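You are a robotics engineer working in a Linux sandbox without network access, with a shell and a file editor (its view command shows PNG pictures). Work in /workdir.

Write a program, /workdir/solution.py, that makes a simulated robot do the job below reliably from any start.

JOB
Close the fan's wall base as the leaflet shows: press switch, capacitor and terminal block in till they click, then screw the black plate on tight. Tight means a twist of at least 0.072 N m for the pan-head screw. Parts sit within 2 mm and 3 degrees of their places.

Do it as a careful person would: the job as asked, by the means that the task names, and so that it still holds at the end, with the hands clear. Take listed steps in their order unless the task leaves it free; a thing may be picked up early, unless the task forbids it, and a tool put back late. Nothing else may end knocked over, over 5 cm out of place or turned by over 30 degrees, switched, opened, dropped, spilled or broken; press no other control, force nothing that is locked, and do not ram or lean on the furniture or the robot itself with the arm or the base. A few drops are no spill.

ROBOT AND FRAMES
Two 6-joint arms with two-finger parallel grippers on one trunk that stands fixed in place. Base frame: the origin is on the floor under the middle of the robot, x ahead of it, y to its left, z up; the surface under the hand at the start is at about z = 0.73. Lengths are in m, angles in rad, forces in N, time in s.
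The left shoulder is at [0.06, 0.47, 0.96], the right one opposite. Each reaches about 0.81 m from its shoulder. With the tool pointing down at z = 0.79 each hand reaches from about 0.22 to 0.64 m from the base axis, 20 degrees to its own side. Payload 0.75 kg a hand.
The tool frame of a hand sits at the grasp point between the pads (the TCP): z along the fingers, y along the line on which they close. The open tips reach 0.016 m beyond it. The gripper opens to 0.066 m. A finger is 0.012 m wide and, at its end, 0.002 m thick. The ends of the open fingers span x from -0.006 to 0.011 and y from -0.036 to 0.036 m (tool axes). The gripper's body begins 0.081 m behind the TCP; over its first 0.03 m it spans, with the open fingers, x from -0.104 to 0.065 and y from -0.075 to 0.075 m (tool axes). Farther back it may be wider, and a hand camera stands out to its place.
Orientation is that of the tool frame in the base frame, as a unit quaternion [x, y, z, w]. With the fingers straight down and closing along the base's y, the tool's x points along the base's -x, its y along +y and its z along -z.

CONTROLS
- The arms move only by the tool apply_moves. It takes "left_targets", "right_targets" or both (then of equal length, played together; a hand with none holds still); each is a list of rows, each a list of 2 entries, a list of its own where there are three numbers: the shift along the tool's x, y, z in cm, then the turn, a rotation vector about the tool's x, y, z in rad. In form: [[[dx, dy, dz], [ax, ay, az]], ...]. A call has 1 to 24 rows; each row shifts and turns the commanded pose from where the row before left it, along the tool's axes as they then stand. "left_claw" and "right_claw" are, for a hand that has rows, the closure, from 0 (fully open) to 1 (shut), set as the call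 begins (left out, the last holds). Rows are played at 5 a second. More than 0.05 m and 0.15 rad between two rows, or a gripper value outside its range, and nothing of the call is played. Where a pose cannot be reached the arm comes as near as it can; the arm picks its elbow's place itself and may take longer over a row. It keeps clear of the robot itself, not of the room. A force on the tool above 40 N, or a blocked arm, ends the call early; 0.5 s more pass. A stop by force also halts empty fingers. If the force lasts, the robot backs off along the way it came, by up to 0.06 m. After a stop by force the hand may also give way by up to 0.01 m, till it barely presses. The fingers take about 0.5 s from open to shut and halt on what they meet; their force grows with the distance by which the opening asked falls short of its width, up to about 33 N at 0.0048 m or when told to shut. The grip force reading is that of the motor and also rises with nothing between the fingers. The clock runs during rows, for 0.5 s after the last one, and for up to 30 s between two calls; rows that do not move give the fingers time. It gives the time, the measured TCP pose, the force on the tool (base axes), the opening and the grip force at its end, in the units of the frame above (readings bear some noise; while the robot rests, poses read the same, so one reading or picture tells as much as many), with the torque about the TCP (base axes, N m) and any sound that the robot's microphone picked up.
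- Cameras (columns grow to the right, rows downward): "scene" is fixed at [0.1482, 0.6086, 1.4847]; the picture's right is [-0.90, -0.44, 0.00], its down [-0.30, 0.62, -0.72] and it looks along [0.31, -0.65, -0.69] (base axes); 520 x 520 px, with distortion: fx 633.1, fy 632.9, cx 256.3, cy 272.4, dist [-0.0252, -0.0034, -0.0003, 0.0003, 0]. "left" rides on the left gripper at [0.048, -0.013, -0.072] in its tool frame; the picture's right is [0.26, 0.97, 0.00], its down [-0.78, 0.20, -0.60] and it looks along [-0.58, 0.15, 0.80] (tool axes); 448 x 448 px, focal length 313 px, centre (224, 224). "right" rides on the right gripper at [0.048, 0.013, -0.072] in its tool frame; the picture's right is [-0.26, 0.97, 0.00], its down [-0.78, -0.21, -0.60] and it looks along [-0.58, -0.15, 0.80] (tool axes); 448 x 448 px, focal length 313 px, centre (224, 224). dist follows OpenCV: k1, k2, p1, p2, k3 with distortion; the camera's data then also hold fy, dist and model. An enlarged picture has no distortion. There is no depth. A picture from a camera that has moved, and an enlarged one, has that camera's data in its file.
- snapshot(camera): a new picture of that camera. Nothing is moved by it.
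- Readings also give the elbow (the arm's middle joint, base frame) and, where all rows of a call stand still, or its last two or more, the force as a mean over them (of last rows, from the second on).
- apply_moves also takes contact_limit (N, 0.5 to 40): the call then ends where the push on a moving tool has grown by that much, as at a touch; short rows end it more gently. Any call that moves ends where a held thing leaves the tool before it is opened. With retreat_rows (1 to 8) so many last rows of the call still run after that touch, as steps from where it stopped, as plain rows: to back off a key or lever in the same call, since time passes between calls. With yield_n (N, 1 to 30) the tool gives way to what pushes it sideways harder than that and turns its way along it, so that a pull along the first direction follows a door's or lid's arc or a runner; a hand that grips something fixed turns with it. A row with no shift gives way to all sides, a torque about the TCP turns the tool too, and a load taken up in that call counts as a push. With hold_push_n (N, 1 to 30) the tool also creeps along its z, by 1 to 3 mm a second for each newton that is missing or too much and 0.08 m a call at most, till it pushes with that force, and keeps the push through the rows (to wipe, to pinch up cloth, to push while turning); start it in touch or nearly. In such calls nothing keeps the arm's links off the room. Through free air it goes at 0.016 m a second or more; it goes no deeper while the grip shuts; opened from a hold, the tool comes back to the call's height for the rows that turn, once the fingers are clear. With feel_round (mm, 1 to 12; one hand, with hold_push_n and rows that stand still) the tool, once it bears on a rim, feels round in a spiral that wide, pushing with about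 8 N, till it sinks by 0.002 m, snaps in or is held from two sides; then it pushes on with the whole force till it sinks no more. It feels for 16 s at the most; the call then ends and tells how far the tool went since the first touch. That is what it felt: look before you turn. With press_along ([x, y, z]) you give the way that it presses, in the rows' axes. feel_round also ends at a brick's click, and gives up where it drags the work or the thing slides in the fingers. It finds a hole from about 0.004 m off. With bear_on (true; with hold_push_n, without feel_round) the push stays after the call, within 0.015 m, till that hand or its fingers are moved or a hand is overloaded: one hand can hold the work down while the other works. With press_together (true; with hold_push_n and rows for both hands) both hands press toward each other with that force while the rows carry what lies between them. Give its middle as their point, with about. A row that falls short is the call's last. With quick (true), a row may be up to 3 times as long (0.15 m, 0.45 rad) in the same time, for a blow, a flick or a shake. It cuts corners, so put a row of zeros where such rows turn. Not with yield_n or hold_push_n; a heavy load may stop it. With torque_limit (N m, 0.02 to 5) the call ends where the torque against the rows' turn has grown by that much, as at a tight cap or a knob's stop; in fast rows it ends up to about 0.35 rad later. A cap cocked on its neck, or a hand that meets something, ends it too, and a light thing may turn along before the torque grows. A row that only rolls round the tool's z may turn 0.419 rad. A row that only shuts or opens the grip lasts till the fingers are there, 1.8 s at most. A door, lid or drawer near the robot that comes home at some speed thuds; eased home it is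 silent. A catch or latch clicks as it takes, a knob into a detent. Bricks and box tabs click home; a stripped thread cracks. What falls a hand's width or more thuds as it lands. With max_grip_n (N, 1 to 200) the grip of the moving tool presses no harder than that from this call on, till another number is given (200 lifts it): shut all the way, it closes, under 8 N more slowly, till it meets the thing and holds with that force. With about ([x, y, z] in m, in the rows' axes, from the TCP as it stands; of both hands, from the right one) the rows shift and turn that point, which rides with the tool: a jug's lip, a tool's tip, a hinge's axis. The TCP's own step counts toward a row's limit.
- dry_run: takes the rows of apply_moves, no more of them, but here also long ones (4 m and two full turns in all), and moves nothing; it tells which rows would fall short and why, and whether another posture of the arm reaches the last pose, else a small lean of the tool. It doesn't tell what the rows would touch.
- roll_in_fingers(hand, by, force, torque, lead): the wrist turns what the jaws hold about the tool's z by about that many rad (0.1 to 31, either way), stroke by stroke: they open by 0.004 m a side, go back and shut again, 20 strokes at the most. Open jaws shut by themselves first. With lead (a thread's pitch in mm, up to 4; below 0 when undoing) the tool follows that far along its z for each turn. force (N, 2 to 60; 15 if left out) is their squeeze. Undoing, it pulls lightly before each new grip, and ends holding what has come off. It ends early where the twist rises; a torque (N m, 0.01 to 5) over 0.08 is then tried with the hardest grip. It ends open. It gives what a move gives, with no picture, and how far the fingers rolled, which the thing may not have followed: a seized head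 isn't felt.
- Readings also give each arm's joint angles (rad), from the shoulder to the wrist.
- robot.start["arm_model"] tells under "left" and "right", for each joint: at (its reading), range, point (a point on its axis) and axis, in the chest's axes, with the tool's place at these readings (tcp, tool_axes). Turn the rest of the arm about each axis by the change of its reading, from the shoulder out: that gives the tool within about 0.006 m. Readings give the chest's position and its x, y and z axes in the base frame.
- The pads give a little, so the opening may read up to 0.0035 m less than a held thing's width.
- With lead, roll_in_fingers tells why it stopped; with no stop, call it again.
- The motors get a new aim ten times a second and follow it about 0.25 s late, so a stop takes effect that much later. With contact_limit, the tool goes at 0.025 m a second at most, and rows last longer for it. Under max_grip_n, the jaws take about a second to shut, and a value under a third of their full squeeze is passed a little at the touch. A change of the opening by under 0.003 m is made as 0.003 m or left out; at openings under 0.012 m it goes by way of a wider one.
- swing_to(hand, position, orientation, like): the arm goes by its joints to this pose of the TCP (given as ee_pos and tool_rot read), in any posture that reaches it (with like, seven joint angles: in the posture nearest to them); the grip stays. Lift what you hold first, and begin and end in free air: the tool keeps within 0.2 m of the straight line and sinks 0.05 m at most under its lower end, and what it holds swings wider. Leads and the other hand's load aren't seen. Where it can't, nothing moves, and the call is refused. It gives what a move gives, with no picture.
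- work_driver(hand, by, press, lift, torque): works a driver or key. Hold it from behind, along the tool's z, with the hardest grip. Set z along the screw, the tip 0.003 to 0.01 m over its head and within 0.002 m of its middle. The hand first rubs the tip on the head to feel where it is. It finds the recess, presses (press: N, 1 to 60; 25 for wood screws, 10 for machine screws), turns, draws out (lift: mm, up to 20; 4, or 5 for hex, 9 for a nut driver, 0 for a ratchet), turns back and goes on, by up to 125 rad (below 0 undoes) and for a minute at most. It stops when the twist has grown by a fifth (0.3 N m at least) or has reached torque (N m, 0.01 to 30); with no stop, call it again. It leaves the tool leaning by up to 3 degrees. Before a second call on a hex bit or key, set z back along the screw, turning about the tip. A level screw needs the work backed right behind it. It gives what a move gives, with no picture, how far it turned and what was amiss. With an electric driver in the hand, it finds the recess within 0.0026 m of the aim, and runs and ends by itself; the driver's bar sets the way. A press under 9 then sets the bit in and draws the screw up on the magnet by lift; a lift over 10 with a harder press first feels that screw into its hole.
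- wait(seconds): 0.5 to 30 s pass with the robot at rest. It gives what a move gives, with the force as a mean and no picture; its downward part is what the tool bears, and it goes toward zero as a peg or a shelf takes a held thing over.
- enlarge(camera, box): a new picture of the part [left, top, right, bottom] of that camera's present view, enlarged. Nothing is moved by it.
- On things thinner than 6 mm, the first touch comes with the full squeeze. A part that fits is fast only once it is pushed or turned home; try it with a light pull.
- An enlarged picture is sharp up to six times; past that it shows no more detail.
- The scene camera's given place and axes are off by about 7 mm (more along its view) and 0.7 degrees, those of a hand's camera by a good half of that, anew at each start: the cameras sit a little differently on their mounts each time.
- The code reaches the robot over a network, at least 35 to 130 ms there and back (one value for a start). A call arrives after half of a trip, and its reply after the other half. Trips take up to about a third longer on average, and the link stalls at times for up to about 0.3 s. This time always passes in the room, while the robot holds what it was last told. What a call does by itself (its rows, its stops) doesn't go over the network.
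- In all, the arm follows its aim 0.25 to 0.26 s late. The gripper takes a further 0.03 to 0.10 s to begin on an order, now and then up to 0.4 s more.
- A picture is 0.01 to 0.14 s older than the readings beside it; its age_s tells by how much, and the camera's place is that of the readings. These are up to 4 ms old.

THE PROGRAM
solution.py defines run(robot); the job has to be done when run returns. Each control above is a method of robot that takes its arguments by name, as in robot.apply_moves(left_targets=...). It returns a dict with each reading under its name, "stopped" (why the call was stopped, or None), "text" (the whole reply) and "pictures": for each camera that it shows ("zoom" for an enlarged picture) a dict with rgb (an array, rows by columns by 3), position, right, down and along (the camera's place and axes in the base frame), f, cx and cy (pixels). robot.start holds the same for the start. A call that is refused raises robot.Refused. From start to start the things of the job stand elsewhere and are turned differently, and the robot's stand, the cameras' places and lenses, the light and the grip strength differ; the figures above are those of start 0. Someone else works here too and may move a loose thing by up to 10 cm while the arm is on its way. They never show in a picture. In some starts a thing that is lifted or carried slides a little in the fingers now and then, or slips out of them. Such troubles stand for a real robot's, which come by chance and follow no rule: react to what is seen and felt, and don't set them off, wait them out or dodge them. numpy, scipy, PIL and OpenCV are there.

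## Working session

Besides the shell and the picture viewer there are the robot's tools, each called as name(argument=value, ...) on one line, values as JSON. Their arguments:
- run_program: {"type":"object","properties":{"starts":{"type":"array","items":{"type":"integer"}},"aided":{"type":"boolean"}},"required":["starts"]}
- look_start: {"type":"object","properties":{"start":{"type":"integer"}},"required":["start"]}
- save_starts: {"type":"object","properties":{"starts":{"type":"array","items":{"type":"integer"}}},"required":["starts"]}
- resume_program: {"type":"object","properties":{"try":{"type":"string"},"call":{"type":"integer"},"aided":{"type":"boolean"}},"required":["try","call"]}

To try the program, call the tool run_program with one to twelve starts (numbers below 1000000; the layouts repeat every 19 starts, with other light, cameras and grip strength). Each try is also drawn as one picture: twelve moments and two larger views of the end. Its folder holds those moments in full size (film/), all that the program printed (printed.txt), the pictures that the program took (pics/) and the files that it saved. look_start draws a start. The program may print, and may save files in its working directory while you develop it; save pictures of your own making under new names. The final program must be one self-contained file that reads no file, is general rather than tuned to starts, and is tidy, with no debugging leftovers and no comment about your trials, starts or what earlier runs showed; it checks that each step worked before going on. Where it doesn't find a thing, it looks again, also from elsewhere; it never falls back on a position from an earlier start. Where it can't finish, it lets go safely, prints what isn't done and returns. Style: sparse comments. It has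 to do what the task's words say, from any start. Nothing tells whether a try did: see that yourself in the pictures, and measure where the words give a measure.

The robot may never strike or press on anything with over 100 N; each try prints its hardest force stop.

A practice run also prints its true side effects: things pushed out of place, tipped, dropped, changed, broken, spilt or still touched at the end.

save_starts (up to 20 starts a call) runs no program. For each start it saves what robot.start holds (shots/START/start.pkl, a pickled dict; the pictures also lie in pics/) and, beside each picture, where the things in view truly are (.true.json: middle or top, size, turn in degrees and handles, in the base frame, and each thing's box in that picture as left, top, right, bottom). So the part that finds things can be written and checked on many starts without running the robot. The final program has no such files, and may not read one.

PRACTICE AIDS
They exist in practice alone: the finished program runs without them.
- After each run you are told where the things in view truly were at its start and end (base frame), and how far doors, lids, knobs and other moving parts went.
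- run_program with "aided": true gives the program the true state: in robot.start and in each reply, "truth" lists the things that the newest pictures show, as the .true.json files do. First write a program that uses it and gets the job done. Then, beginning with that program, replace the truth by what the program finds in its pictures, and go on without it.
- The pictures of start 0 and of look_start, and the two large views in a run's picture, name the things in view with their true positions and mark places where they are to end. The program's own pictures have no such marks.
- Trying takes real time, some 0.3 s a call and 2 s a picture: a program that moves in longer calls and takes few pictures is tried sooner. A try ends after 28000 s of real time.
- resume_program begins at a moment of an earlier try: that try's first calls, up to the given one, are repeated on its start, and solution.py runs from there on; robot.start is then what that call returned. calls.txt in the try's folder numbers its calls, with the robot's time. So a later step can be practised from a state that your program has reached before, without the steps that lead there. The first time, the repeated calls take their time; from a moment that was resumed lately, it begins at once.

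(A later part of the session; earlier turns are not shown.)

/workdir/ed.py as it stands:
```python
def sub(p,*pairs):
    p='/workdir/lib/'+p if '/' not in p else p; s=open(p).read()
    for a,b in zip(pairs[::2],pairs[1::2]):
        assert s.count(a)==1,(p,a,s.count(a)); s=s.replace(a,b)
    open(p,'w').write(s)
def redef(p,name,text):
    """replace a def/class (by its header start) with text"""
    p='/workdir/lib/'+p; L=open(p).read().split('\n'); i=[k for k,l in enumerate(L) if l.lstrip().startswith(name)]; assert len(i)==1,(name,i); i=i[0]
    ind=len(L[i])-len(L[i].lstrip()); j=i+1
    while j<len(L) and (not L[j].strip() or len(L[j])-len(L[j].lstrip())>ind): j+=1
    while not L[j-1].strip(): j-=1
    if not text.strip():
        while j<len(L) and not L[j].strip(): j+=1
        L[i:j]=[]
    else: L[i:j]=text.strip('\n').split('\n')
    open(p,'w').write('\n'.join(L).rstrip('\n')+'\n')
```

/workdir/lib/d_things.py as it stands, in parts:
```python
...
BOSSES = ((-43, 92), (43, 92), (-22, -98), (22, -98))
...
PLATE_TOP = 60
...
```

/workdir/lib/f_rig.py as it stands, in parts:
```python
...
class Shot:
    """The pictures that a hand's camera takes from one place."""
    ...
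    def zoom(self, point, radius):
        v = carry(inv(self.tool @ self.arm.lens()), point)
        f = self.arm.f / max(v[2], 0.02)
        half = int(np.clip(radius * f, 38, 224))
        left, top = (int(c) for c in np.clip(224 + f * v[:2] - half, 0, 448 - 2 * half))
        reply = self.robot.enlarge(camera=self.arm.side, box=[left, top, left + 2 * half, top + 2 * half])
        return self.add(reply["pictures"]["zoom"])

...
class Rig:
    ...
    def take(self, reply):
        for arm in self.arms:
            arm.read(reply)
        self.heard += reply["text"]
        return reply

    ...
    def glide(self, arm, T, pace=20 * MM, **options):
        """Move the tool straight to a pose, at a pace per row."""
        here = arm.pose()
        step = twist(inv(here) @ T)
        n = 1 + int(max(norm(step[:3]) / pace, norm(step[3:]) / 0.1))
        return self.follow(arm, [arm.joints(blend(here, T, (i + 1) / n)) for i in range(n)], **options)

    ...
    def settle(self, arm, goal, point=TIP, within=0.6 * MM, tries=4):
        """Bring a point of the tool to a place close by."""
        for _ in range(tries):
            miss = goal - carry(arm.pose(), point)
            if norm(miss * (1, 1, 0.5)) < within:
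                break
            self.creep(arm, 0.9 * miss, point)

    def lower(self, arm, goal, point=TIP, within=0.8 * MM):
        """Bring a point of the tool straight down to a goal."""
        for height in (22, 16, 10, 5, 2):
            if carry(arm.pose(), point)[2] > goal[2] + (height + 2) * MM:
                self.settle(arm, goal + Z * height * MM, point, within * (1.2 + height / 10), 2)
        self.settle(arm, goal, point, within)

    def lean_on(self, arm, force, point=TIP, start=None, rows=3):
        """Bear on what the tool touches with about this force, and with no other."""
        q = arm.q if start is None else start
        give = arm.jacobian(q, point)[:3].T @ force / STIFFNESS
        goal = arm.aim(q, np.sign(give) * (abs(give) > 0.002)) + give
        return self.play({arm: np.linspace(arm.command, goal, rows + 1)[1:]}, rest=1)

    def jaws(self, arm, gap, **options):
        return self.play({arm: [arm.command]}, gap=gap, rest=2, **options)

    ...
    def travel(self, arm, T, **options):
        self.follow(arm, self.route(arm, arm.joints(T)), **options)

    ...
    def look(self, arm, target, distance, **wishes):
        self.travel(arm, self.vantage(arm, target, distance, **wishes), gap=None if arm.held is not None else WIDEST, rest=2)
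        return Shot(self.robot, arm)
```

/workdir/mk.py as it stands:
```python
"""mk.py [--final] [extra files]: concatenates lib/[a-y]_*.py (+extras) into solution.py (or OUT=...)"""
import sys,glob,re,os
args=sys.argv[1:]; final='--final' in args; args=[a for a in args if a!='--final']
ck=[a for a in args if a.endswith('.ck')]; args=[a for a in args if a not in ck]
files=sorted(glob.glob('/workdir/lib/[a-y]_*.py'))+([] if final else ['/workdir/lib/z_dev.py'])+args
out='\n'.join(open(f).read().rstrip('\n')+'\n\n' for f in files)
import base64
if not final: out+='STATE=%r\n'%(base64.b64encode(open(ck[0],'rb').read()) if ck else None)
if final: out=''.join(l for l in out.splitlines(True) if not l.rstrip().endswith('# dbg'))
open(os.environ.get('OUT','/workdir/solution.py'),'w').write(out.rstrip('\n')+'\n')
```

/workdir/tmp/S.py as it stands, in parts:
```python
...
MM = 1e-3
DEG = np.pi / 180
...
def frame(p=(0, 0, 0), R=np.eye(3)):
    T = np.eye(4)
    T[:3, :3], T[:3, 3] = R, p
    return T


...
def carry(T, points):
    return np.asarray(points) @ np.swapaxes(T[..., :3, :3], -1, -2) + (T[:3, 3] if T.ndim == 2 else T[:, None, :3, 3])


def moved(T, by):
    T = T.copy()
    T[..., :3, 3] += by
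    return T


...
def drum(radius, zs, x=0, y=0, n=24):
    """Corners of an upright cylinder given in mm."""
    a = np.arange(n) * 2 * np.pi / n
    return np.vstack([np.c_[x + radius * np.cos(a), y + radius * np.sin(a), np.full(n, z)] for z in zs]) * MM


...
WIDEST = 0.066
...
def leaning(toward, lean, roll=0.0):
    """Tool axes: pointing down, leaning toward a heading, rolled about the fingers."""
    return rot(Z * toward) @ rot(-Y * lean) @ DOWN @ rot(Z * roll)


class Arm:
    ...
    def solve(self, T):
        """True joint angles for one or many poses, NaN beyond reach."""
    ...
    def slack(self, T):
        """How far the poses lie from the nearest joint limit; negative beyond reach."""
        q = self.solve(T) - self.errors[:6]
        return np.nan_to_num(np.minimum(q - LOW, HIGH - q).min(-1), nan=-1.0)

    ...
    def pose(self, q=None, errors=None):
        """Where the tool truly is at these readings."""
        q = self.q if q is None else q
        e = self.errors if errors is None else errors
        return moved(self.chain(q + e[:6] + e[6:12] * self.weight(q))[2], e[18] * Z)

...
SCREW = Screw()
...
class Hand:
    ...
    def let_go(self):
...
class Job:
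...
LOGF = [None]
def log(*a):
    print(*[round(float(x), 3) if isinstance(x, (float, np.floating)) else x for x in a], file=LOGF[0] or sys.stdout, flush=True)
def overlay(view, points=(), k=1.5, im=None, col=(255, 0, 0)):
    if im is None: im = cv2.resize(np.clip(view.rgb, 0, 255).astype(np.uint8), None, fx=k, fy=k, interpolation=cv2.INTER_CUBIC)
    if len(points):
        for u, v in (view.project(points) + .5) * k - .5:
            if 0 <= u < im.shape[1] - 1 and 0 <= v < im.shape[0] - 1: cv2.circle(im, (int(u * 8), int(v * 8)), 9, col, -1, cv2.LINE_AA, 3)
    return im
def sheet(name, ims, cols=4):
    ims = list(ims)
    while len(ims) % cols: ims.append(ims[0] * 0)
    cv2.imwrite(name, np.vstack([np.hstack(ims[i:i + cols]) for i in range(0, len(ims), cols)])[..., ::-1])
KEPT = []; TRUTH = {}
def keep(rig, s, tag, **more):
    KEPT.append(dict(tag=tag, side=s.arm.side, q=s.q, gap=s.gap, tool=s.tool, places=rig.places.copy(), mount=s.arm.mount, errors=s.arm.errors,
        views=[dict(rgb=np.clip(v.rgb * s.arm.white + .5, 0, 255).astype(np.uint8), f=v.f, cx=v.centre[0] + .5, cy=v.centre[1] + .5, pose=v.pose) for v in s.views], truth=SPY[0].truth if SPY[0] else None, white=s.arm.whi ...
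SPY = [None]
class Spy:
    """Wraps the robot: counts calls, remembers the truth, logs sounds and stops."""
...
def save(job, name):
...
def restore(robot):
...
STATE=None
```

View /workdir/runs/023_start12/sheet.png

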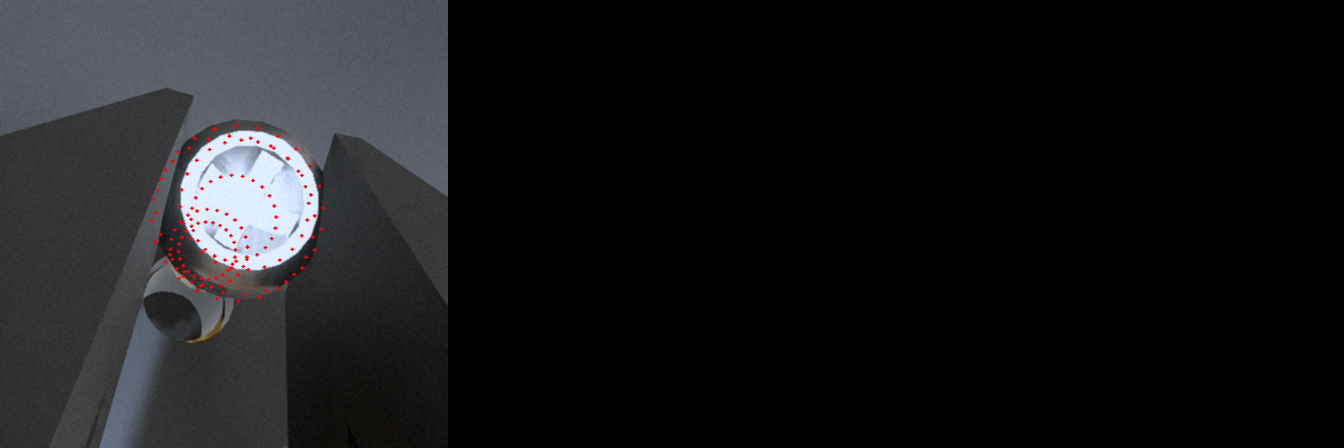

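```bash
cd /workdir && head -3 runs/023_start12/calls.txt; tail -2 runs/023_start12/calls.txt; cat > tmp/dv.py <<'EOF'
IMS=[]
def peek(rig,P,tag,r=0.02,move=None,arm=None,d=(0.17,0.21,0.25,0.3)):
    arm=arm or rig.right
    if move is not None:
        for dist in d:
            try: rig.look(arm,P,dist,side=move); break
            except Trouble: pass
    s=Shot(rig.robot,arm); v=s.zoom(P,r); keep(rig,s,tag)
    im=overlay(v,k=1); im=(255*(im/255.)**.7).astype(np.uint8); cv2.putText(im,tag,(5,20),0,.7,(255,0,0),2); IMS.append(im); return s
def truth(rig,near=None):
    for t in SPY[0].truth or []:
        if 'screw' in str(t.get('name')) and 'driver' not in str(t.get('name')): log('   truth',t)
def run(robot):
    LOGF[0]=open('out.txt','w'); robot=Spy(robot); job=restore(robot) if STATE else Job(robot)
    try: main(robot,job,job.rig)
    except Exception:
        import traceback; log(traceback.format_exc())
    finally:
        if IMS: sheet('sheet.png',IMS,3 if len(IMS)<10 else 4)
        pickle.dump(KEPT,open('log.pkl','wb')); log('end',robot.n,robot.time)
EOF
cat > tmp/x5.py <<'EOF'
def main(robot,job,rig):
    hand=job.hand; arm=rig.left
    tip=carry(hand.hold,-Z*8.2*MM); hole=carry(rig.housing,np.array([*BOSSES[0],PLATE_TOP])*MM)
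    peek(rig,hole+Z*.006,'hover',move=(-0.8,-1,0.5))
    for h in (3,1.5):
        rig.settle(arm,hole+Z*h*MM,tip,0.4*MM,5)
        log('h',h,(carry(arm.pose(),tip)-hole)*1000)
    peek(rig,hole+Z*.006,'low')
    s=Shot(robot,arm); v=s.zoom(hole,.018); keep(rig,s,'own'); IMS.append(overlay(v,np.vstack([carry(s.tool@hand.hold,SCREW.corners),hole+drum(3,(0,))]),k=1))
    save(job,'low')
    for force in (2,4,6):
        rig.lean_on(arm,-Z*force,tip); log('lean',force,(carry(arm.pose(),tip)-hole)*1000)
        peek(rig,hole+Z*.006,'lean%d'%force)
    truth(rig)
    rig.lean_on(arm,-Z*1,tip)
    save(job,'in')
    rig.jaws(arm,arm.gap+0.005); peek(rig,hole+Z*.006,'open')
    hand.let_go(); peek(rig,hole+Z*.006,'gone'); truth(rig)
    save(job,'released')
EOF
python mk.py tmp/dv.py tmp/x5.py runs/023_start12/hover.ck
```

```text
1 1.7 s swing_to
2 3.4 s swing_to
3 8.9 s apply_moves
448 788.8 s enlarge
449 789.6 s apply_moves
```

resume_program(try="023_start12", call=449, aided=true)

```text
start 12: the program ran to its end; ended at 821 s after 26 calls; force stops 0; side effects: none; picture: runs/024_start12/film.png
truly, at the start (base frame, m): black hanger plate middle [0.563, -0.353, 0.748], turned -90.0 degrees; rotary switch block middle [0.599, 0.154, 0.761], turned 50.0 degrees; plug-in capacitor middle [0.651, 0.237, 0.746], turned 73.0 degrees; terminal block middle [0.553, 0.341, 0.747], turned 9.0 degrees; pan-head screw middle [0.478, 0.106, 0.742], turned -168.0 degrees; pan-head screw middle [0.661, 0.09, 0.738], turned 21.0 degrees; pan-head screw middle [0.63, 0.307, 0.742], turned -28.0 degrees; pan-head screw middle [0.53, 0.123, 0.742], turned -171.0 degrees; green screwdriver middle [0.501, 0.247, 0.754], turned -90.0 degrees; open base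 housing middle [0.563, -0.054, 0.769], turned -90.0 degrees; cradle board middle [0.563, -0.058, 0.749], turned -90.0 degrees
truly, at the end (base frame, m): black hanger plate middle [0.422, 0.025, 0.796], turned -93.0 degrees; pan-head screw middle [0.384, 0.118, 0.792], turned 149.0 degrees; pan-head screw middle [0.529, 0.076, 0.733], turned -47.0 degrees; pan-head screw middle [0.51, 0.37, 0.742], turned -10.0 degrees; pan-head screw middle [0.398, 0.191, 0.742], turned -174.0 degrees; open base housing middle [0.422, 0.013, 0.769], turned -93.0 degrees; cradle board middle [0.422, 0.009, 0.749], turned -93.0 degrees; green screwdriver middle [0.376, 0.317, 0.754], turned -93.0 degrees
```

```bash
cd /workdir && cat runs/024_start12/out.txt | cut -c1-300
```

```text
h 3 [-0.03  0.9   4.33]
h 1.5 [ 1.01 -0.16  2.12]
checkpoint low call 14 time 810.6
lean 2 [ 0.78 -0.38  2.23]
lean 4 [-1.14  1.56 -0.13]
lean 6 [-0.97  1.98 -1.85]
   truth {'name': 'pan-head screw', 'centre': [0.383, 0.12, 0.796], 'size': [0.009, 0.009, 0.016], 'yaw': 159.0, 'tilt': 3, 'foot_top_z': [0.788, 0.805]}
   truth {'name': 'pan-head screw', 'centre': [0.51, 0.37, 0.742], 'size': [0.009, 0.009, 0.016], 'yaw': -10.0, 'tilt': 78, 'foot_top_z': [0.735, 0.75]}
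   truth {'name': 'pan-head screw', 'centre': [0.398, 0.191, 0.742], 'size': [0.009, 0.009, 0.016], 'yaw': -174.0, 'tilt': 78, 'foot_top_z': [0.735, 0.75]}
checkpoint in call 21 time 816.3
   truth {'name': 'pan-head screw', 'centre': [0.384, 0.118, 0.792], 'size': [0.009, 0.009, 0.016], 'yaw': 149.0, 'tilt': 0, 'foot_top_z': [0.784, 0.8]}
   truth {'name': 'pan-head screw', 'centre': [0.51, 0.37, 0.742], 'size': [0.009, 0.009, 0.016], 'yaw': -10.0, 'tilt': 78, 'foot_top_z': [0.735, 0.75]}
   truth {'name': 'pan-head screw', 'centre': [0.398, 0.191, 0.742], 'size': [0.009, 0.009, 0.016], 'yaw': -174.0, 'tilt': 78, 'foot_top_z': [0.735, 0.75]}
checkpoint released call 26 time 820.7
end 26 820.7
```

View /workdir/runs/024_start12/sheet.png

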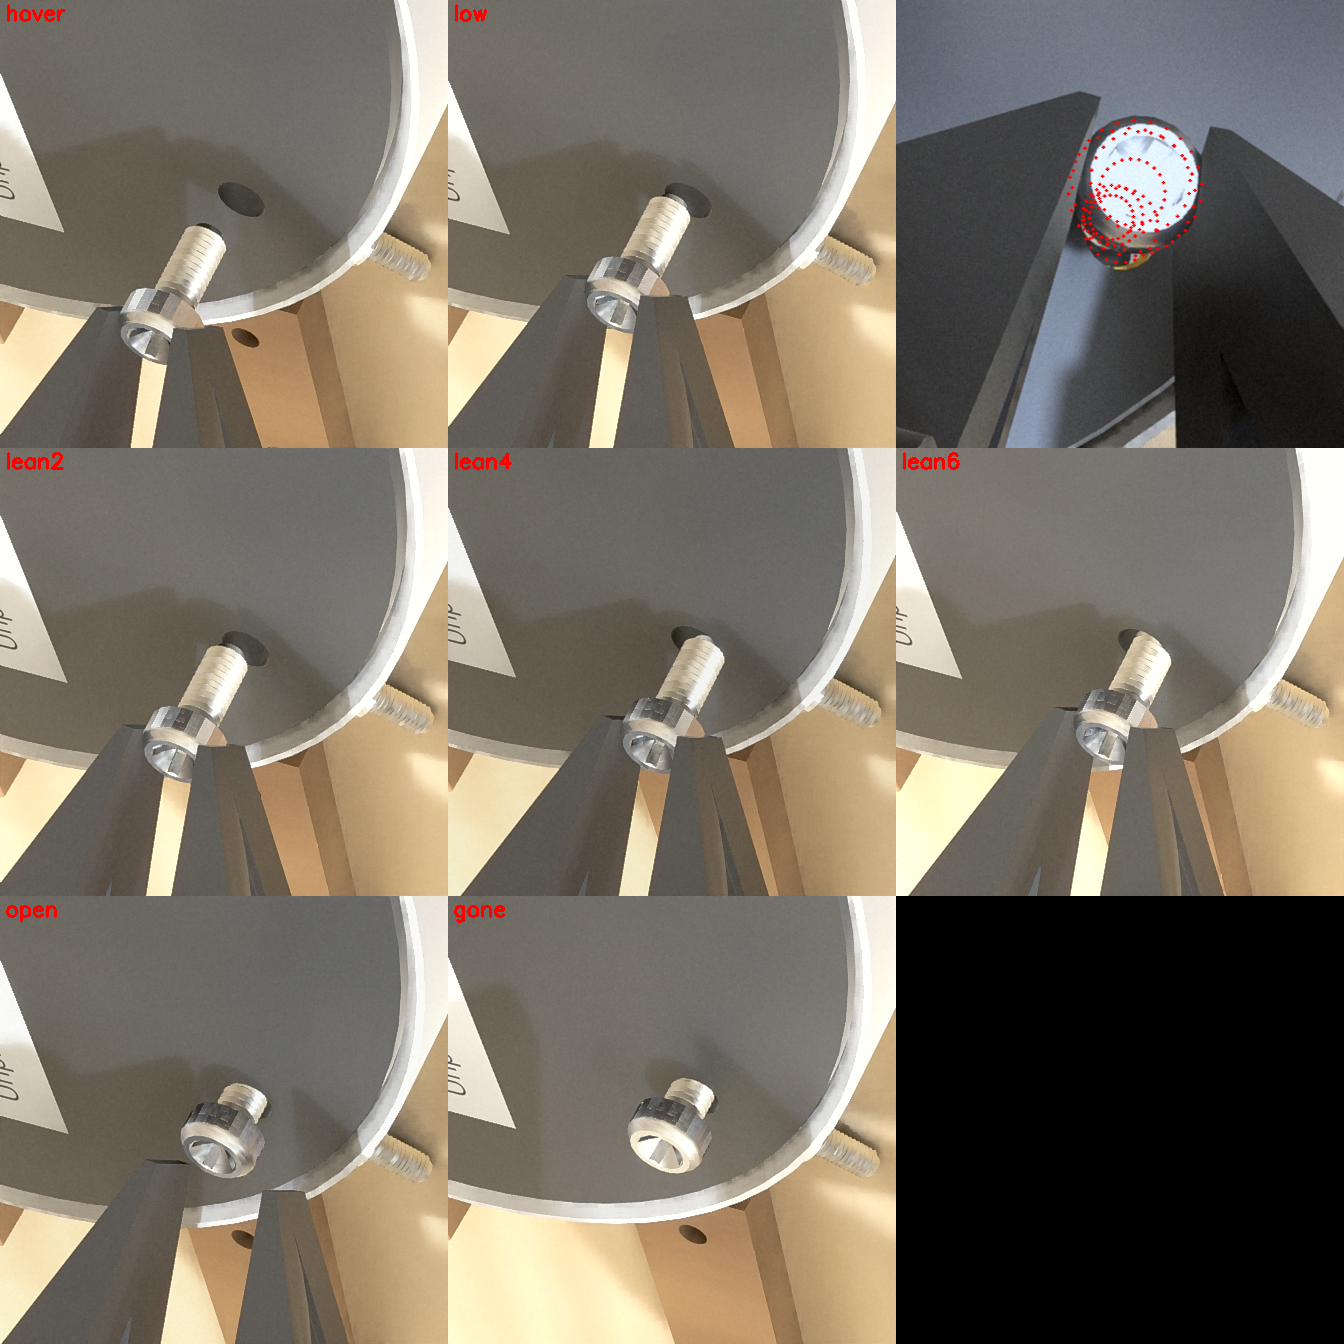

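```bash
cd /workdir; tail -1 runs/024_start12/calls.txt; cat > tmp/x6.py <<'EOF'
def main(robot,job,rig):
    hand=job.hand; arm=rig.left
    job.bench.loose=[t for t in job.bench.loose]
    hole=carry(rig.housing,np.array([*BOSSES[0],PLATE_TOP])*MM)
    inward=np.arctan2(*(carry(rig.housing,(0,0.0605,0))-hole)[1::-1])
    # tool x heading = toward+pi
    for a in np.arange(0,360,30): 
        T=frame(hole+Z*(0.0154+0.0065),leaning(a*DEG,0)); log(a,'xhead',np.arctan2(T[1,0],T[0,0])/DEG,'q',arm.solve(T),arm.slack(T))
    log('inward',inward/DEG)
    T=frame(hole+Z*(0.0154+0.005),leaning(inward+np.pi+0.8,0))
    rig.travel(arm,moved(T,Z*.03),gap=0.017)
    rig.glide(arm,moved(T,Z*.015),pace=5*MM,rest=1)
    s=Shot(robot,arm); v=s.zoom(hole,.018); keep(rig,s,'own'); IMS.append(overlay(v,hole+drum(4.5,(6,8.6)),k=1))
    P=Z*0.0154
    rig.lower(arm,carry(T,P),P,0.5*MM)
    log('at',(carry(arm.pose(),P)-hole)*1000,arm.pose()[:3,2],arm.q)
    peek(rig,hole+Z*.006,'round')
    s=Shot(robot,arm); v=s.zoom(hole,.018); keep(rig,s,'own'); IMS.append(overlay(v,hole+drum(4.5,(6,8.6)),k=1))
    save(job,'round')
    for i in range(7):
        r=rig.take(robot.roll_in_fingers(hand='left',by=10,force=15,torque=0.15,lead=0.8))
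        log('at',(carry(arm.pose(),P)-hole)*1000,arm.pose()[:3,2],arm.q,arm.gap,r['left_contact_force'],r['left_ft_torque'],[k for k in r if not k.startswith(('left','right'))],r['stopped'])
        peek(rig,hole+Z*.006,'roll%d'%i); 
        log([t for t in robot.truth if t['name']=='pan-head screw' and t['centre'][2]>.77 or 'housing' in t['name']])
EOF
python mk.py tmp/dv.py tmp/x6.py runs/024_start12/released.ck
```

```text
475 820.7 s enlarge
```

resume_program(try="024_start12", call=475, aided=true)

```text
start 12: the program ran to its end; ended at 1094 s after 24 calls; force stops 0; side effects: wb screw0 is still touched; picture: runs/025_start12/film.png
truly, at the start (base frame, m): black hanger plate middle [0.563, -0.353, 0.748], turned -90.0 degrees; rotary switch block middle [0.599, 0.154, 0.761], turned 50.0 degrees; plug-in capacitor middle [0.651, 0.237, 0.746], turned 73.0 degrees; terminal block middle [0.553, 0.341, 0.747], turned 9.0 degrees; pan-head screw middle [0.478, 0.106, 0.742], turned -168.0 degrees; pan-head screw middle [0.661, 0.09, 0.738], turned 21.0 degrees; pan-head screw middle [0.63, 0.307, 0.742], turned -28.0 degrees; pan-head screw middle [0.53, 0.123, 0.742], turned -171.0 degrees; green screwdriver middle [0.501, 0.247, 0.754], turned -90.0 degrees; open base housing middle [0.563, -0.054, 0.769], turned -90.0 degrees; cradle board middle [0.563, -0.058, 0.749], turned -90.0 degrees
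truly, at the end (base frame, m): black hanger plate middle [0.423, 0.023, 0.796], turned -94.0 degrees; pan-head screw middle [0.386, 0.117, 0.792], turned 66.0 degrees; pan-head screw middle [0.529, 0.076, 0.733], turned -47.0 degrees; pan-head screw middle [0.51, 0.369, 0.742], turned -10.0 degrees; pan-head screw middle [0.398, 0.19, 0.742], turned -174.0 degrees; open base housing middle [0.422, 0.012, 0.769], turned -94.0 degrees; cradle board middle [0.422, 0.008, 0.749], turned -93.0 degrees; green screwdriver middle [0.376, 0.316, 0.754], turned -93.0 degrees
```

```bash
cd /workdir && cat runs/025_start12/out.txt | cut -c1-420
```

```text
0 xhead 180.0 q [ 0.84  0.62  1.52 -0.    1.01  0.84] 0.607
30 xhead -150.0 q [ 0.84  0.62  1.52 -0.    1.01  1.37] 0.607
60 xhead -120.0 q [ 0.84  0.62  1.52 -0.    1.01  1.89] 0.607
90 xhead -90.0 q [ 0.84  0.62  1.52 -0.    1.01  2.41] 0.607
120 xhead -60.0 q [ 0.84  0.62  1.52 -0.    1.01  2.94] 0.2
150 xhead -30.0 q [ 0.84  0.62  1.52 -0.    1.01 -2.82] 0.148
180 xhead -0.0 q [ 0.84  0.62  1.52 -0.    1.01 -2.3 ] 0.607
210 xhead 30.0 q [ 0.84  0.62  1.52 -0.    1.01 -1.78] 0.607
240 xhead 60.0 q [ 0.84  0.62  1.52 -0.    1.01 -1.25] 0.607
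270 xhead 90.0 q [ 0.84  0.62  1.52 -0.    1.01 -0.73] 0.607
300 xhead 120.0 q [ 0.84  0.62  1.52 -0.    1.01 -0.21] 0.607
330 xhead 150.0 q [ 0.84  0.62  1.52 -0.    1.01  0.32] 0.607
inward -39.753
at [-0.14  0.23  4.56] [ 0.01 -0.   -1.  ] [ 0.82  0.61  1.53  0.03  0.98 -2.27]
checkpoint round call 10 time 837.7
  [11 roll_in_fingers t=910] fingers rolled: 0.593 / strokes: 3
at [ 0.78 -0.89  2.54] [-0.    0.01 -1.  ] [ 0.82  0.63  1.5   0.03  1.01 -3.05] 0.066 [1.6, -2.1, 1.7] [0.09, 0.02, 0.02] ['stopped', 'text', 'time', 'chest position', 'chest axes', 'fingers rolled', 'strokes', 'truth', 'pictures'] None
[{'name': 'pan-head screw', 'centre': [0.386, 0.117, 0.792], 'size': [0.009, 0.009, 0.016], 'yaw': 115.0, 'tilt': 0, 'foot_top_z': [0.784, 0.8]}, {'name': 'open base housing', 'centre': [0.423, 0.012, 0.769], 'size': [0.278, 0.136, 0.045], 'yaw': -93.0, 'tilt': 0, 'foot_top_z': [0.747, 0.792]}]
  [13 roll_in_fingers t=944] fingers rolled: 0.052 / strokes: 3 / stopped: the arm has no room for the strokes
at [ 0.57 -0.07  2.26] [ 0.01  0.03 -1.  ] [ 0.83  0.63  1.5   0.    1.01 -3.06] 0.008 [2.3, -2.4, 1.1] [0.05, 0.19, 0.05] ['stopped', 'text', 'time', 'chest position', 'chest axes', 'fingers rolled', 'strokes', 'truth', 'pictures'] the arm has no room for the strokes
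[{'name': 'pan-head screw', 'centre': [0.385, 0.117, 0.792], 'size': [0.009, 0.009, 0.016], 'yaw': 114.0, 'tilt': 0, 'foot_top_z': [0.784, 0.8]}, {'name': 'open base housing', 'centre': [0.422, 0.011, 0.769], 'size': [0.278, 0.136, 0.045], 'yaw': -93.0, 'tilt': 0, 'foot_top_z': [0.747, 0.792]}]
  [15 roll_in_fingers t=968] fingers rolled: 0.052 / strokes: 3 / stopped: the arm has no room for the strokes
at [-1.13 -2.06  2.11] [ 0.02  0.02 -1.  ] [ 0.84  0.63  1.51  0.01  1.   -2.75] 0.008 [3.1, -3.5, 0.4] [0.11, 0.04, 0.11] ['stopped', 'text', 'time', 'chest position', 'chest axes', 'fingers rolled', 'strokes', 'truth', 'pictures'] the arm has no room for the strokes
[{'name': 'pan-head screw', 'centre': [0.385, 0.114, 0.792], 'size': [0.009, 0.009, 0.016], 'yaw': 111.0, 'tilt': 0, 'foot_top_z': [0.784, 0.8]}, {'name': 'open base housing', 'centre': [0.423, 0.01, 0.769], 'size': [0.278, 0.136, 0.045], 'yaw': -93.0, 'tilt': 0, 'foot_top_z': [0.747, 0.792]}]
  [17 roll_in_fingers t=1010] fingers rolled: 0.175 / strokes: 3 / stopped: the arm has no room for the strokes
at [-3.34 -0.77  2.62] [ 0.02  0.02 -1.  ] [ 0.84  0.62  1.52  0.    0.99 -2.76] 0.008 [1.7, -1.7, 0.6] [0.15, 0.04, 0.07] ['stopped', 'text', 'time', 'chest position', 'chest axes', 'fingers rolled', 'strokes', 'truth', 'pictures'] the arm has no room for the strokes
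[{'name': 'pan-head screw', 'centre': [0.383, 0.115, 0.792], 'size': [0.009, 0.009, 0.016], 'yaw': 73.0, 'tilt': 0, 'foot_top_z': [0.784, 0.8]}, {'name': 'open base housing', 'centre': [0.422, 0.011, 0.769], 'size': [0.278, 0.136, 0.045], 'yaw': -93.0, 'tilt': 0, 'foot_top_z': [0.747, 0.792]}]
  [19 roll_in_fingers t=1032] fingers rolled: 0.052 / strokes: 3 / stopped: the arm has no room for the strokes
at [-2.45  0.62  2.71] [ 0.03  0.03 -1.  ] [ 0.84  0.62  1.52 -0.02  0.99 -3.06] 0.008 [-3.2, 2.8, 0.3] [-0.2, -0.07, 0.12] ['stopped', 'text', 'time', 'chest position', 'chest axes', 'fingers rolled', 'strokes', 'truth', 'pictures'] the arm has no room for the strokes
[{'name': 'pan-head screw', 'centre': [0.384, 0.116, 0.792], 'size': [0.009, 0.009, 0.016], 'yaw': 71.0, 'tilt': 0, 'foot_top_z': [0.784, 0.8]}, {'name': 'open base housing', 'centre': [0.422, 0.011, 0.769], 'size': [0.278, 0.136, 0.045], 'yaw': -93.0, 'tilt': 0, 'foot_top_z': [0.747, 0.792]}]
  [21 roll_in_fingers t=1062] fingers rolled: 0.052 / strokes: 3 / stopped: the arm has no room for the strokes
at [-1.18  0.96  3.13] [ 0.05  0.04 -1.  ] [ 0.85  0.62  1.53 -0.05  0.99 -3.06] 0.008 [-0.6, 1.6, 0.1] [-0.22, 0.06, 0.12] ['stopped', 'text', 'time', 'chest position', 'chest axes', 'fingers rolled', 'strokes', 'truth', 'pictures'] the arm has no room for the strokes
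[{'name': 'pan-head screw', 'centre': [0.385, 0.116, 0.792], 'size': [0.009, 0.009, 0.016], 'yaw': 68.0, 'tilt': 0, 'foot_top_z': [0.784, 0.8]}, {'name': 'open base housing', 'centre': [0.422, 0.011, 0.77], 'size': [0.278, 0.136, 0.045], 'yaw': -93.0, 'tilt': 0, 'foot_top_z': [0.747, 0.792]}]
  [23 roll_in_fingers t=1094] fingers rolled: 0.052 / strokes: 3 / stopped: the arm has no room for the strokes
at [-1.03  2.29  2.95] [ 0.07  0.06 -1.  ] [ 0.86  0.61  1.53 -0.08  0.98 -2.91] 0.008 [3.3, -5.3, 0.6] [0.08, 0.02, 0.08] ['stopped', 'text', 'time', 'chest position', 'chest axes', 'fingers rolled', 'strokes', 'truth', 'pictures'] the arm has no room for the strokes
[{'name': 'pan-head screw', 'centre': [0.386, 0.117, 0.792], 'size': [0.009, 0.009, 0.016], 'yaw': 66.0, 'tilt': 0, 'foot_top_z': [0.784, 0.8]}, {'name': 'open base housing', 'centre': [0.422, 0.012, 0.769], 'size': [0.278, 0.136, 0.045], 'yaw': -94.0, 'tilt': 0, 'foot_top_z': [0.747, 0.792]}]
end 24 1093.6
```

View /workdir/runs/025_start12/sheet.png

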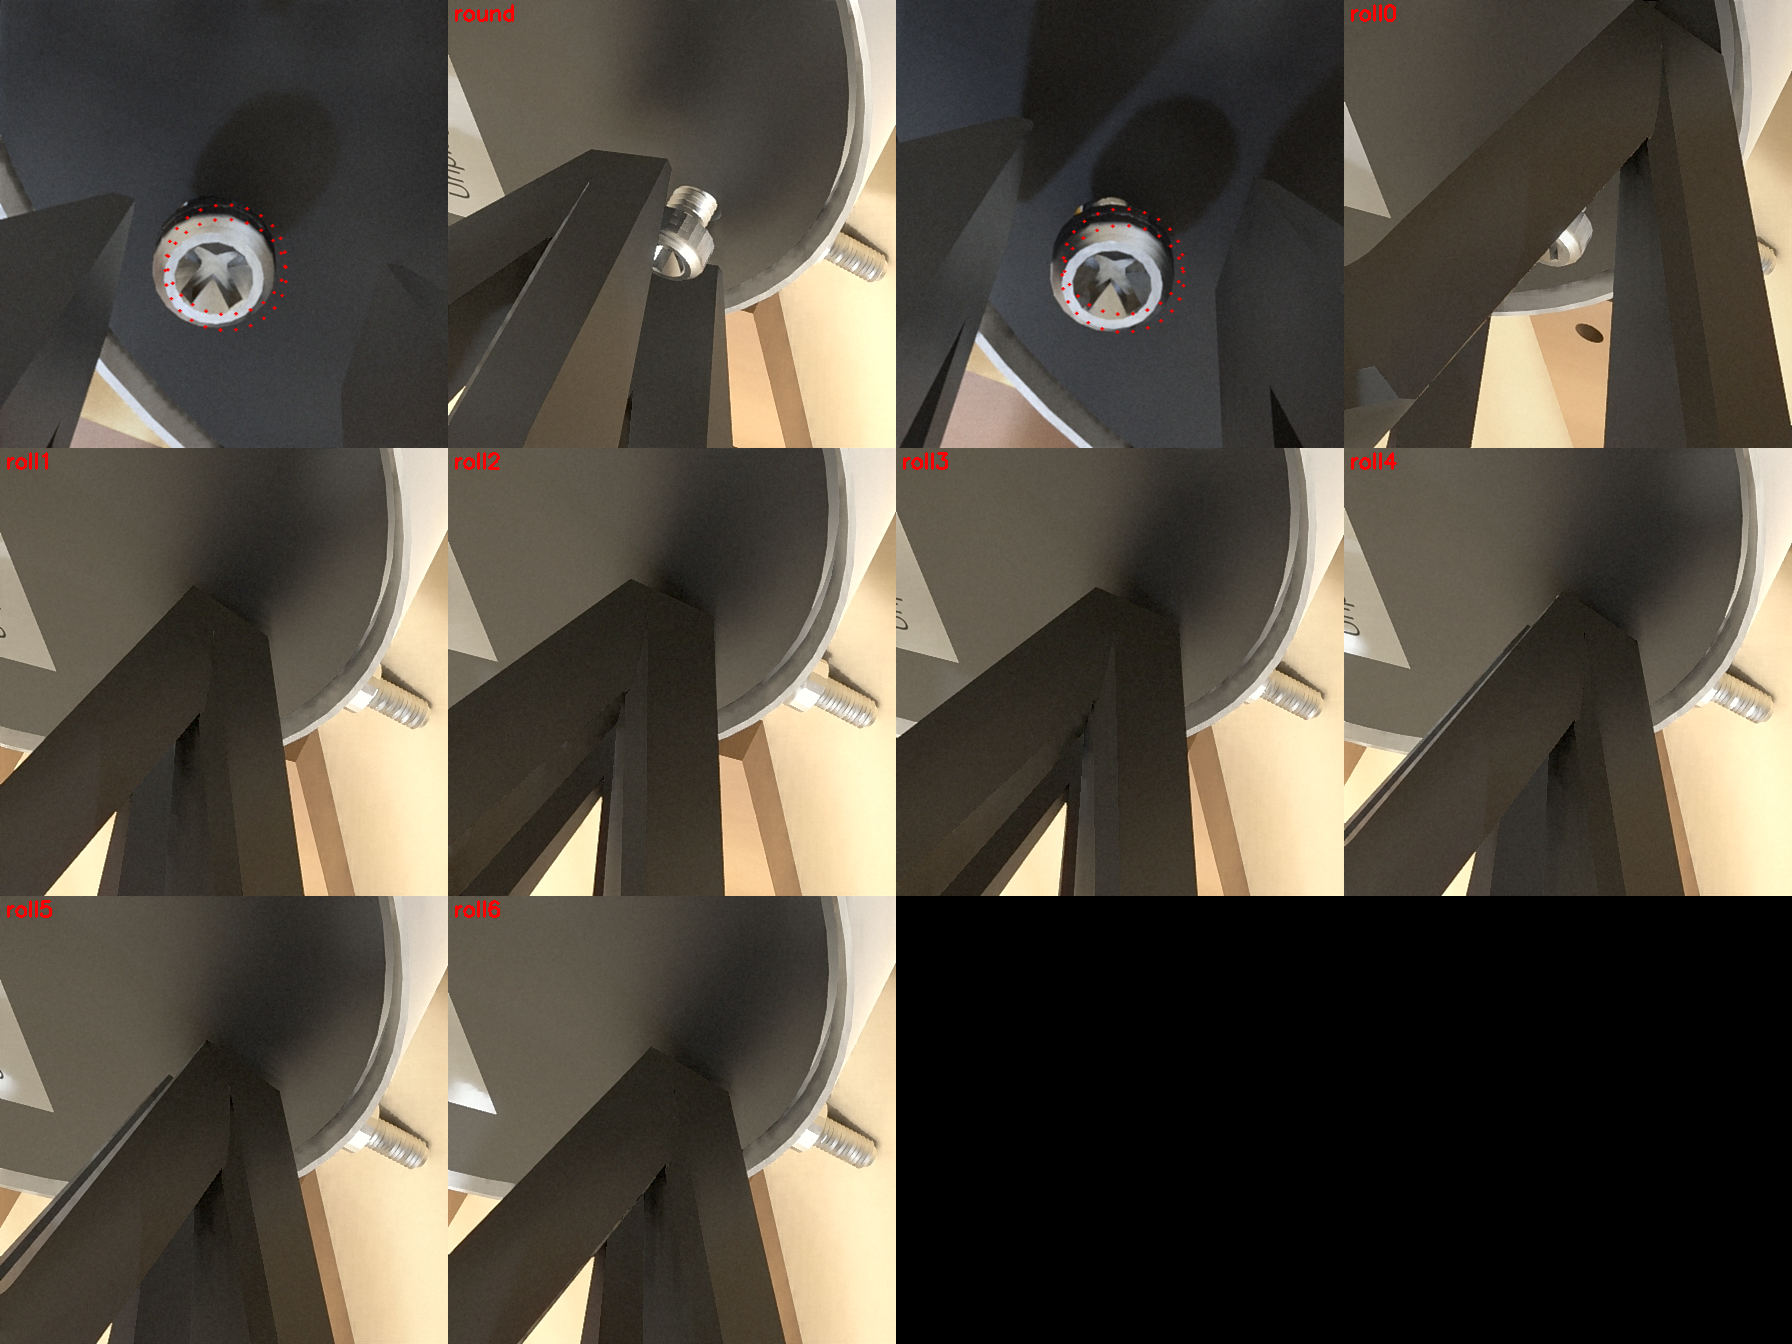

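```bash
cd /workdir && cat > tmp/x7.py <<'EOF'
def roll(rig,arm,by,gap,wait,rate=0.4,**o):
    n=1+int(abs(by)/rate); zero=[[0,0,0],[0,0,0]]
    rows=[zero]*wait+[[[0,0,0],[0,0,by/n]]]*n+[zero]*2
    r=rig.take(rig.robot.apply_moves(**{arm.side+'_targets':rows,arm.side+'_claw':1-gap/WIDEST},**o))
    arm.command=arm.command+np.eye(6)[5]*by*arm.sign
    return r
def tr(robot):
    return [(t['centre'],t['yaw'],t['tilt']) for t in robot.truth if t['name']=='pan-head screw' and t['centre'][2]>.77 or 'housing' in t['name']]
def main(robot,job,rig):
    hand=job.hand; arm=rig.left
    hole=carry(rig.housing,np.array([*BOSSES[0],PLATE_TOP])*MM); P=Z*0.0154
    def st(tag,r): log(tag,(carry(arm.pose(),P)-hole)*1000,arm.pose()[:3,2]*1000,'q6 %.3f lag %.1f gap %.1f sq %.1f'%(arm.q[5],(arm.command-arm.q)[5]*1000,arm.gap*1000,arm.squeeze),r['left_contact_force'],r['left_ft_torque'],r['stopped'])
    hole=hole+np.array([-0.6,0.6,0])*MM*0
    st('back',roll(rig,arm,-(2.6-arm.command[5]),0.016,3))
    turned=0
    for i in range(14):
        h=max(0.7,4.5-turned/2/np.pi*0.8)
        rig.settle(arm,hole+Z*h*MM,P,0.6*MM,3)
        if i%3==0:
            s=Shot(robot,arm); v=s.zoom(hole,.018); keep(rig,s,'own'); IMS.append(overlay(v,hole+drum(4.5,(h+1.5,h+4.1)),k=1))
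        log('before',(carry(arm.pose(),P)-hole)*1000)
        by=5.0 if h>2.5 else 2.0
        r=roll(rig,arm,by,0.0,4,torque_limit=0.1); st('fwd%d'%i,r); turned+=by
        if i%2 or r['stopped']: peek(rig,hole+Z*.004,'s%d'%i); log('   ',turned,tr(robot))
        if r['stopped']: break
        st('back',roll(rig,arm,-by,0.015,3))
        if i in(5,8,11): save(job,'s%d'%i)
EOF
python mk.py tmp/dv.py tmp/x7.py runs/025_start12/round.ck
```

```text
(no output)
```

resume_program(try="025_start12", call=485, aided=true)

```text
start 12: the program ran to its end; ended at 847 s after 7 calls; force stops 0; side effects: none; picture: runs/026_start12/film.png
truly, at the start (base frame, m): black hanger plate middle [0.563, -0.353, 0.748], turned -90.0 degrees; rotary switch block middle [0.599, 0.154, 0.761], turned 50.0 degrees; plug-in capacitor middle [0.651, 0.237, 0.746], turned 73.0 degrees; terminal block middle [0.553, 0.341, 0.747], turned 9.0 degrees; pan-head screw middle [0.478, 0.106, 0.742], turned -168.0 degrees; pan-head screw middle [0.661, 0.09, 0.738], turned 21.0 degrees; pan-head screw middle [0.63, 0.307, 0.742], turned -28.0 degrees; pan-head screw middle [0.53, 0.123, 0.742], turned -171.0 degrees; green screwdriver middle [0.501, 0.247, 0.754], turned -90.0 degrees; open base housing middle [0.563, -0.054, 0.769], turned -90.0 degrees; cradle board middle [0.563, -0.058, 0.749], turned -90.0 degrees
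truly, at the end (base frame, m): black hanger plate middle [0.409, 0.029, 0.796], turned -90.0 degrees; pan-head screw middle [0.367, 0.121, 0.792], turned 128.0 degrees; pan-head screw middle [0.529, 0.076, 0.733], turned -47.0 degrees; pan-head screw middle [0.477, 0.373, 0.742], turned -148.0 degrees; pan-head screw middle [0.379, 0.194, 0.742], turned -173.0 degrees; open base housing middle [0.409, 0.017, 0.769], turned -91.0 degrees; cradle board middle [0.408, 0.012, 0.749], turned -91.0 degrees; green screwdriver middle [0.353, 0.318, 0.754], turned -91.0 degrees; wall base leaflet middle [0.811, -0.08, 0.863], turned -94.0 degrees
```

```bash
cd /workdir && cat runs/026_start12/out.txt | cut -c1-420
```

```text
  [1 apply_moves t=840] the left wrist leant on something, up to 25 N / stops so far: 1 / stopped in row 11 (left hand): the arm was blocked (hand on the other arm); the commanded pose is now the measured one
back [-27.32 -20.31   2.53] [  16.38    9.48 -999.82] q6 -0.559 lag 3158.9 gap 16.6 sq 0.0 [6.3, -1.7, 1.9] [0.11, 0.03, -0.19] stopped in row 11 (left hand): the arm was blocked (hand on the other arm); the commanded pose is now the measured one
  [2 apply_moves t=842] left hand out of reach, approached as far as the arm can: row 7 (row 7: the arm would meet the other arm; short by 0.003 m and 0.0 rad) / stops so far: 1
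  [3 apply_moves t=843] left hand out of reach, approached as far as the arm can: row 1 (row 1: the arm would meet the other arm; short by 0.003 m and 0.0 rad) / stops so far: 1
  [4 apply_moves t=844] left hand out of reach, approached as far as the arm can: row 3 (row 3: the arm would meet the other arm; short by 0.003 m and 0.0 rad) / stops so far: 1
before [-27.15 -20.16   2.54]
  [6 apply_moves t=847] left hand out of reach, approached as far as the arm can: row 6 (row 6: the arm would meet the other arm; short by 0.0 m and 0.279 rad) / stops so far: 1 / stopped in row 6 (left hand): the torque grew by the amount asked; the commanded pose is now the measured one
fwd0 [-23.55 -15.68   2.21] [  14.7    15.79 -999.77] q6 -0.703 lag -1899.6 gap 0.0 sq 25.7 [1.0, -1.1, -0.6] [0.0, -0.09, -0.08] stopped in row 6 (left hand): the torque grew by the amount asked; the commanded pose is now the measured one
    5.0 [([0.367, 0.121, 0.792], 128.0, 0), ([0.409, 0.017, 0.769], -91.0, 0)]
end 7 846.8
```

View /workdir/runs/026_start12/film.png

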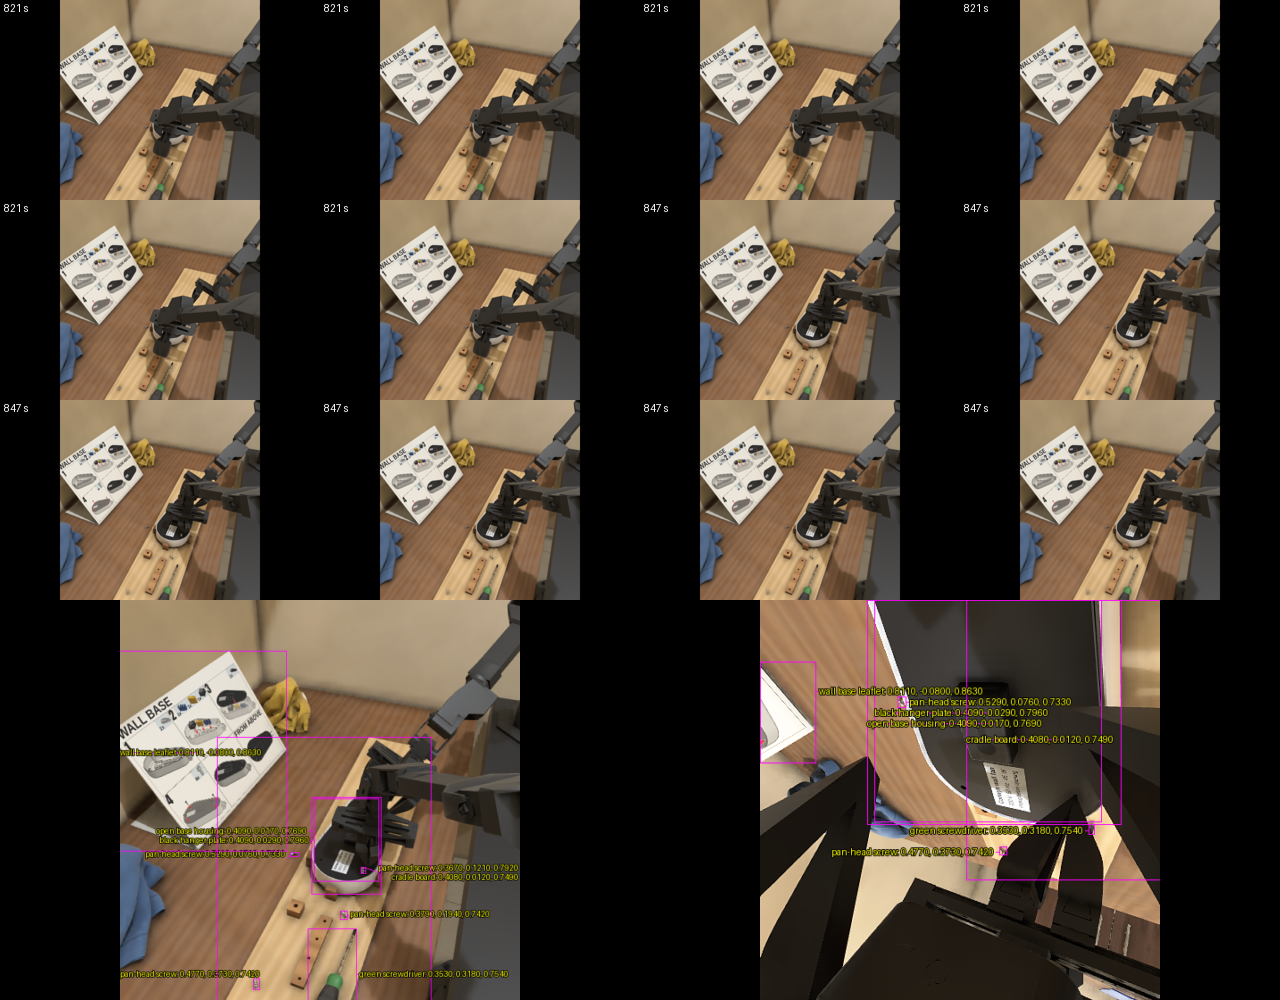

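```bash
cd /workdir && python - <<'EOF'
from ed import sub
sub('tmp/x7.py',"    hole=hole+np.array([-0.6,0.6,0])*MM*0\n","    peek(rig,hole+Z*.004,'start',move=(-0.3,-1,0.6),d=(0.36,0.4),r=0.03)\n")
EOF
python mk.py tmp/dv.py tmp/x7.py runs/025_start12/round.ck
```

```text
(no output)
```

resume_program(try="025_start12", call=485, aided=true)

```text
start 12: the program ran to its end; ended at 915 s after 32 calls; force stops 0; side effects: wb screw0 is still touched; picture: runs/027_start12/film.png
truly, at the start (base frame, m): black hanger plate middle [0.563, -0.353, 0.748], turned -90.0 degrees; rotary switch block middle [0.599, 0.154, 0.761], turned 50.0 degrees; plug-in capacitor middle [0.651, 0.237, 0.746], turned 73.0 degrees; terminal block middle [0.553, 0.341, 0.747], turned 9.0 degrees; pan-head screw middle [0.478, 0.106, 0.742], turned -168.0 degrees; pan-head screw middle [0.661, 0.09, 0.738], turned 21.0 degrees; pan-head screw middle [0.63, 0.307, 0.742], turned -28.0 degrees; pan-head screw middle [0.53, 0.123, 0.742], turned -171.0 degrees; green screwdriver middle [0.501, 0.247, 0.754], turned -90.0 degrees; open base housing middle [0.563, -0.054, 0.769], turned -90.0 degrees; cradle board middle [0.563, -0.058, 0.749], turned -90.0 degrees
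truly, at the end (base frame, m): black hanger plate middle [0.423, 0.022, 0.796], turned -93.0 degrees; pan-head screw middle [0.384, 0.116, 0.789], turned 41.0 degrees; pan-head screw middle [0.529, 0.076, 0.733], turned -47.0 degrees; pan-head screw middle [0.511, 0.37, 0.742], turned -10.0 degrees; pan-head screw middle [0.399, 0.191, 0.742], turned -174.0 degrees; open base housing middle [0.422, 0.011, 0.769], turned -93.0 degrees; cradle board middle [0.422, 0.009, 0.749], turned -93.0 degrees; green screwdriver middle [0.376, 0.316, 0.754], turned -93.0 degrees
```

```bash
cd /workdir && cat runs/027_start12/out.txt | cut -c1-420
```

```text
back [-1.24  1.98  1.73] [    1.8     0.2 -1000. ] q6 2.590 lag 9.8 gap 16.6 sq 0.1 [-0.2, 1.4, 3.2] [0.13, 0.03, -0.15] None
before [ 0.19 -0.3   5.52]
fwd0 [ 1.47 -1.66  6.07] [  -2.18   10.95 -999.94] q6 -2.398 lag 0.7 gap 7.8 sq 32.8 [-3.6, 6.3, 0.3] [-0.04, -0.14, 0.02] None
back [ 1.94 -3.81  6.14] [   0.59    3.14 -999.99] q6 2.594 lag 8.6 gap 14.8 sq 0.1 [-0.6, 1.8, 1.4] [0.05, 0.02, -0.08] None
before [0.21 0.75 3.77]
fwd1 [-0.01 -0.69  4.98] [  -5.54   16.59 -999.85] q6 -2.395 lag -2.2 gap 7.8 sq 33.4 [-5.0, 6.6, -0.8] [-0.09, -0.1, 0.06] None
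    10.0 [([0.386, 0.116, 0.792], -63.0, 1), ([0.423, 0.012, 0.77], -93.0, 1)]
back [ 0.12 -1.88  5.3 ] [  -5.53   12.81 -999.9 ] q6 2.595 lag 8.3 gap 14.8 sq 0.0 [-1.4, 1.1, -0.7] [0.06, 0.04, -0.1] None
before [ 2.06 -0.54  4.36]
fwd2 [ 2.13 -1.22  3.79] [  -1.32   10.39 -999.95] q6 -2.400 lag 0.7 gap 7.8 sq 32.8 [-3.9, 5.3, 2.3] [-0.01, -0.08, 0.04] None
back [ 2.6  -3.3   3.04] [  -0.22    4.32 -999.99] q6 2.595 lag 6.3 gap 14.8 sq 0.2 [2.0, 0.1, 0.5] [0.12, 0.03, -0.14] None
before [ 1.17 -0.9   3.51]
fwd3 [ 0.33 -1.77  5.  ] [  -6.35   15.63 -999.86] q6 -2.389 lag -9.9 gap 7.8 sq 33.0 [-0.7, 0.9, -0.1] [0.06, 0.13, 0.16] None
    20.0 [([0.385, 0.116, 0.791], 86.0, 1), ([0.423, 0.011, 0.77], -93.0, 1)]
back [ 0.39 -2.63  5.11] [  -6.25   12.49 -999.9 ] q6 2.596 lag 5.6 gap 14.8 sq 0.0 [1.1, -1.2, -1.7] [0.02, 0.03, -0.07] None
before [-0.08  0.76  1.95]
  [31 apply_moves t=915] stopped in row 7 (left hand): the torque grew by the amount asked; the commanded pose is now the measured one
fwd4 [1.34 0.16 1.93] [   -1.38     0.78 -1000.  ] q6 1.778 lag -1193.1 gap 7.8 sq 33.0 [-1.8, 2.3, -1.3] [-0.13, -0.09, -0.1] stopped in row 7 (left hand): the torque grew by the amount asked; the commanded pose is now the measured one
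    22.0 [([0.384, 0.116, 0.789], 41.0, 0), ([0.422, 0.011, 0.769], -93.0, 0)]
end 32 915.1
```

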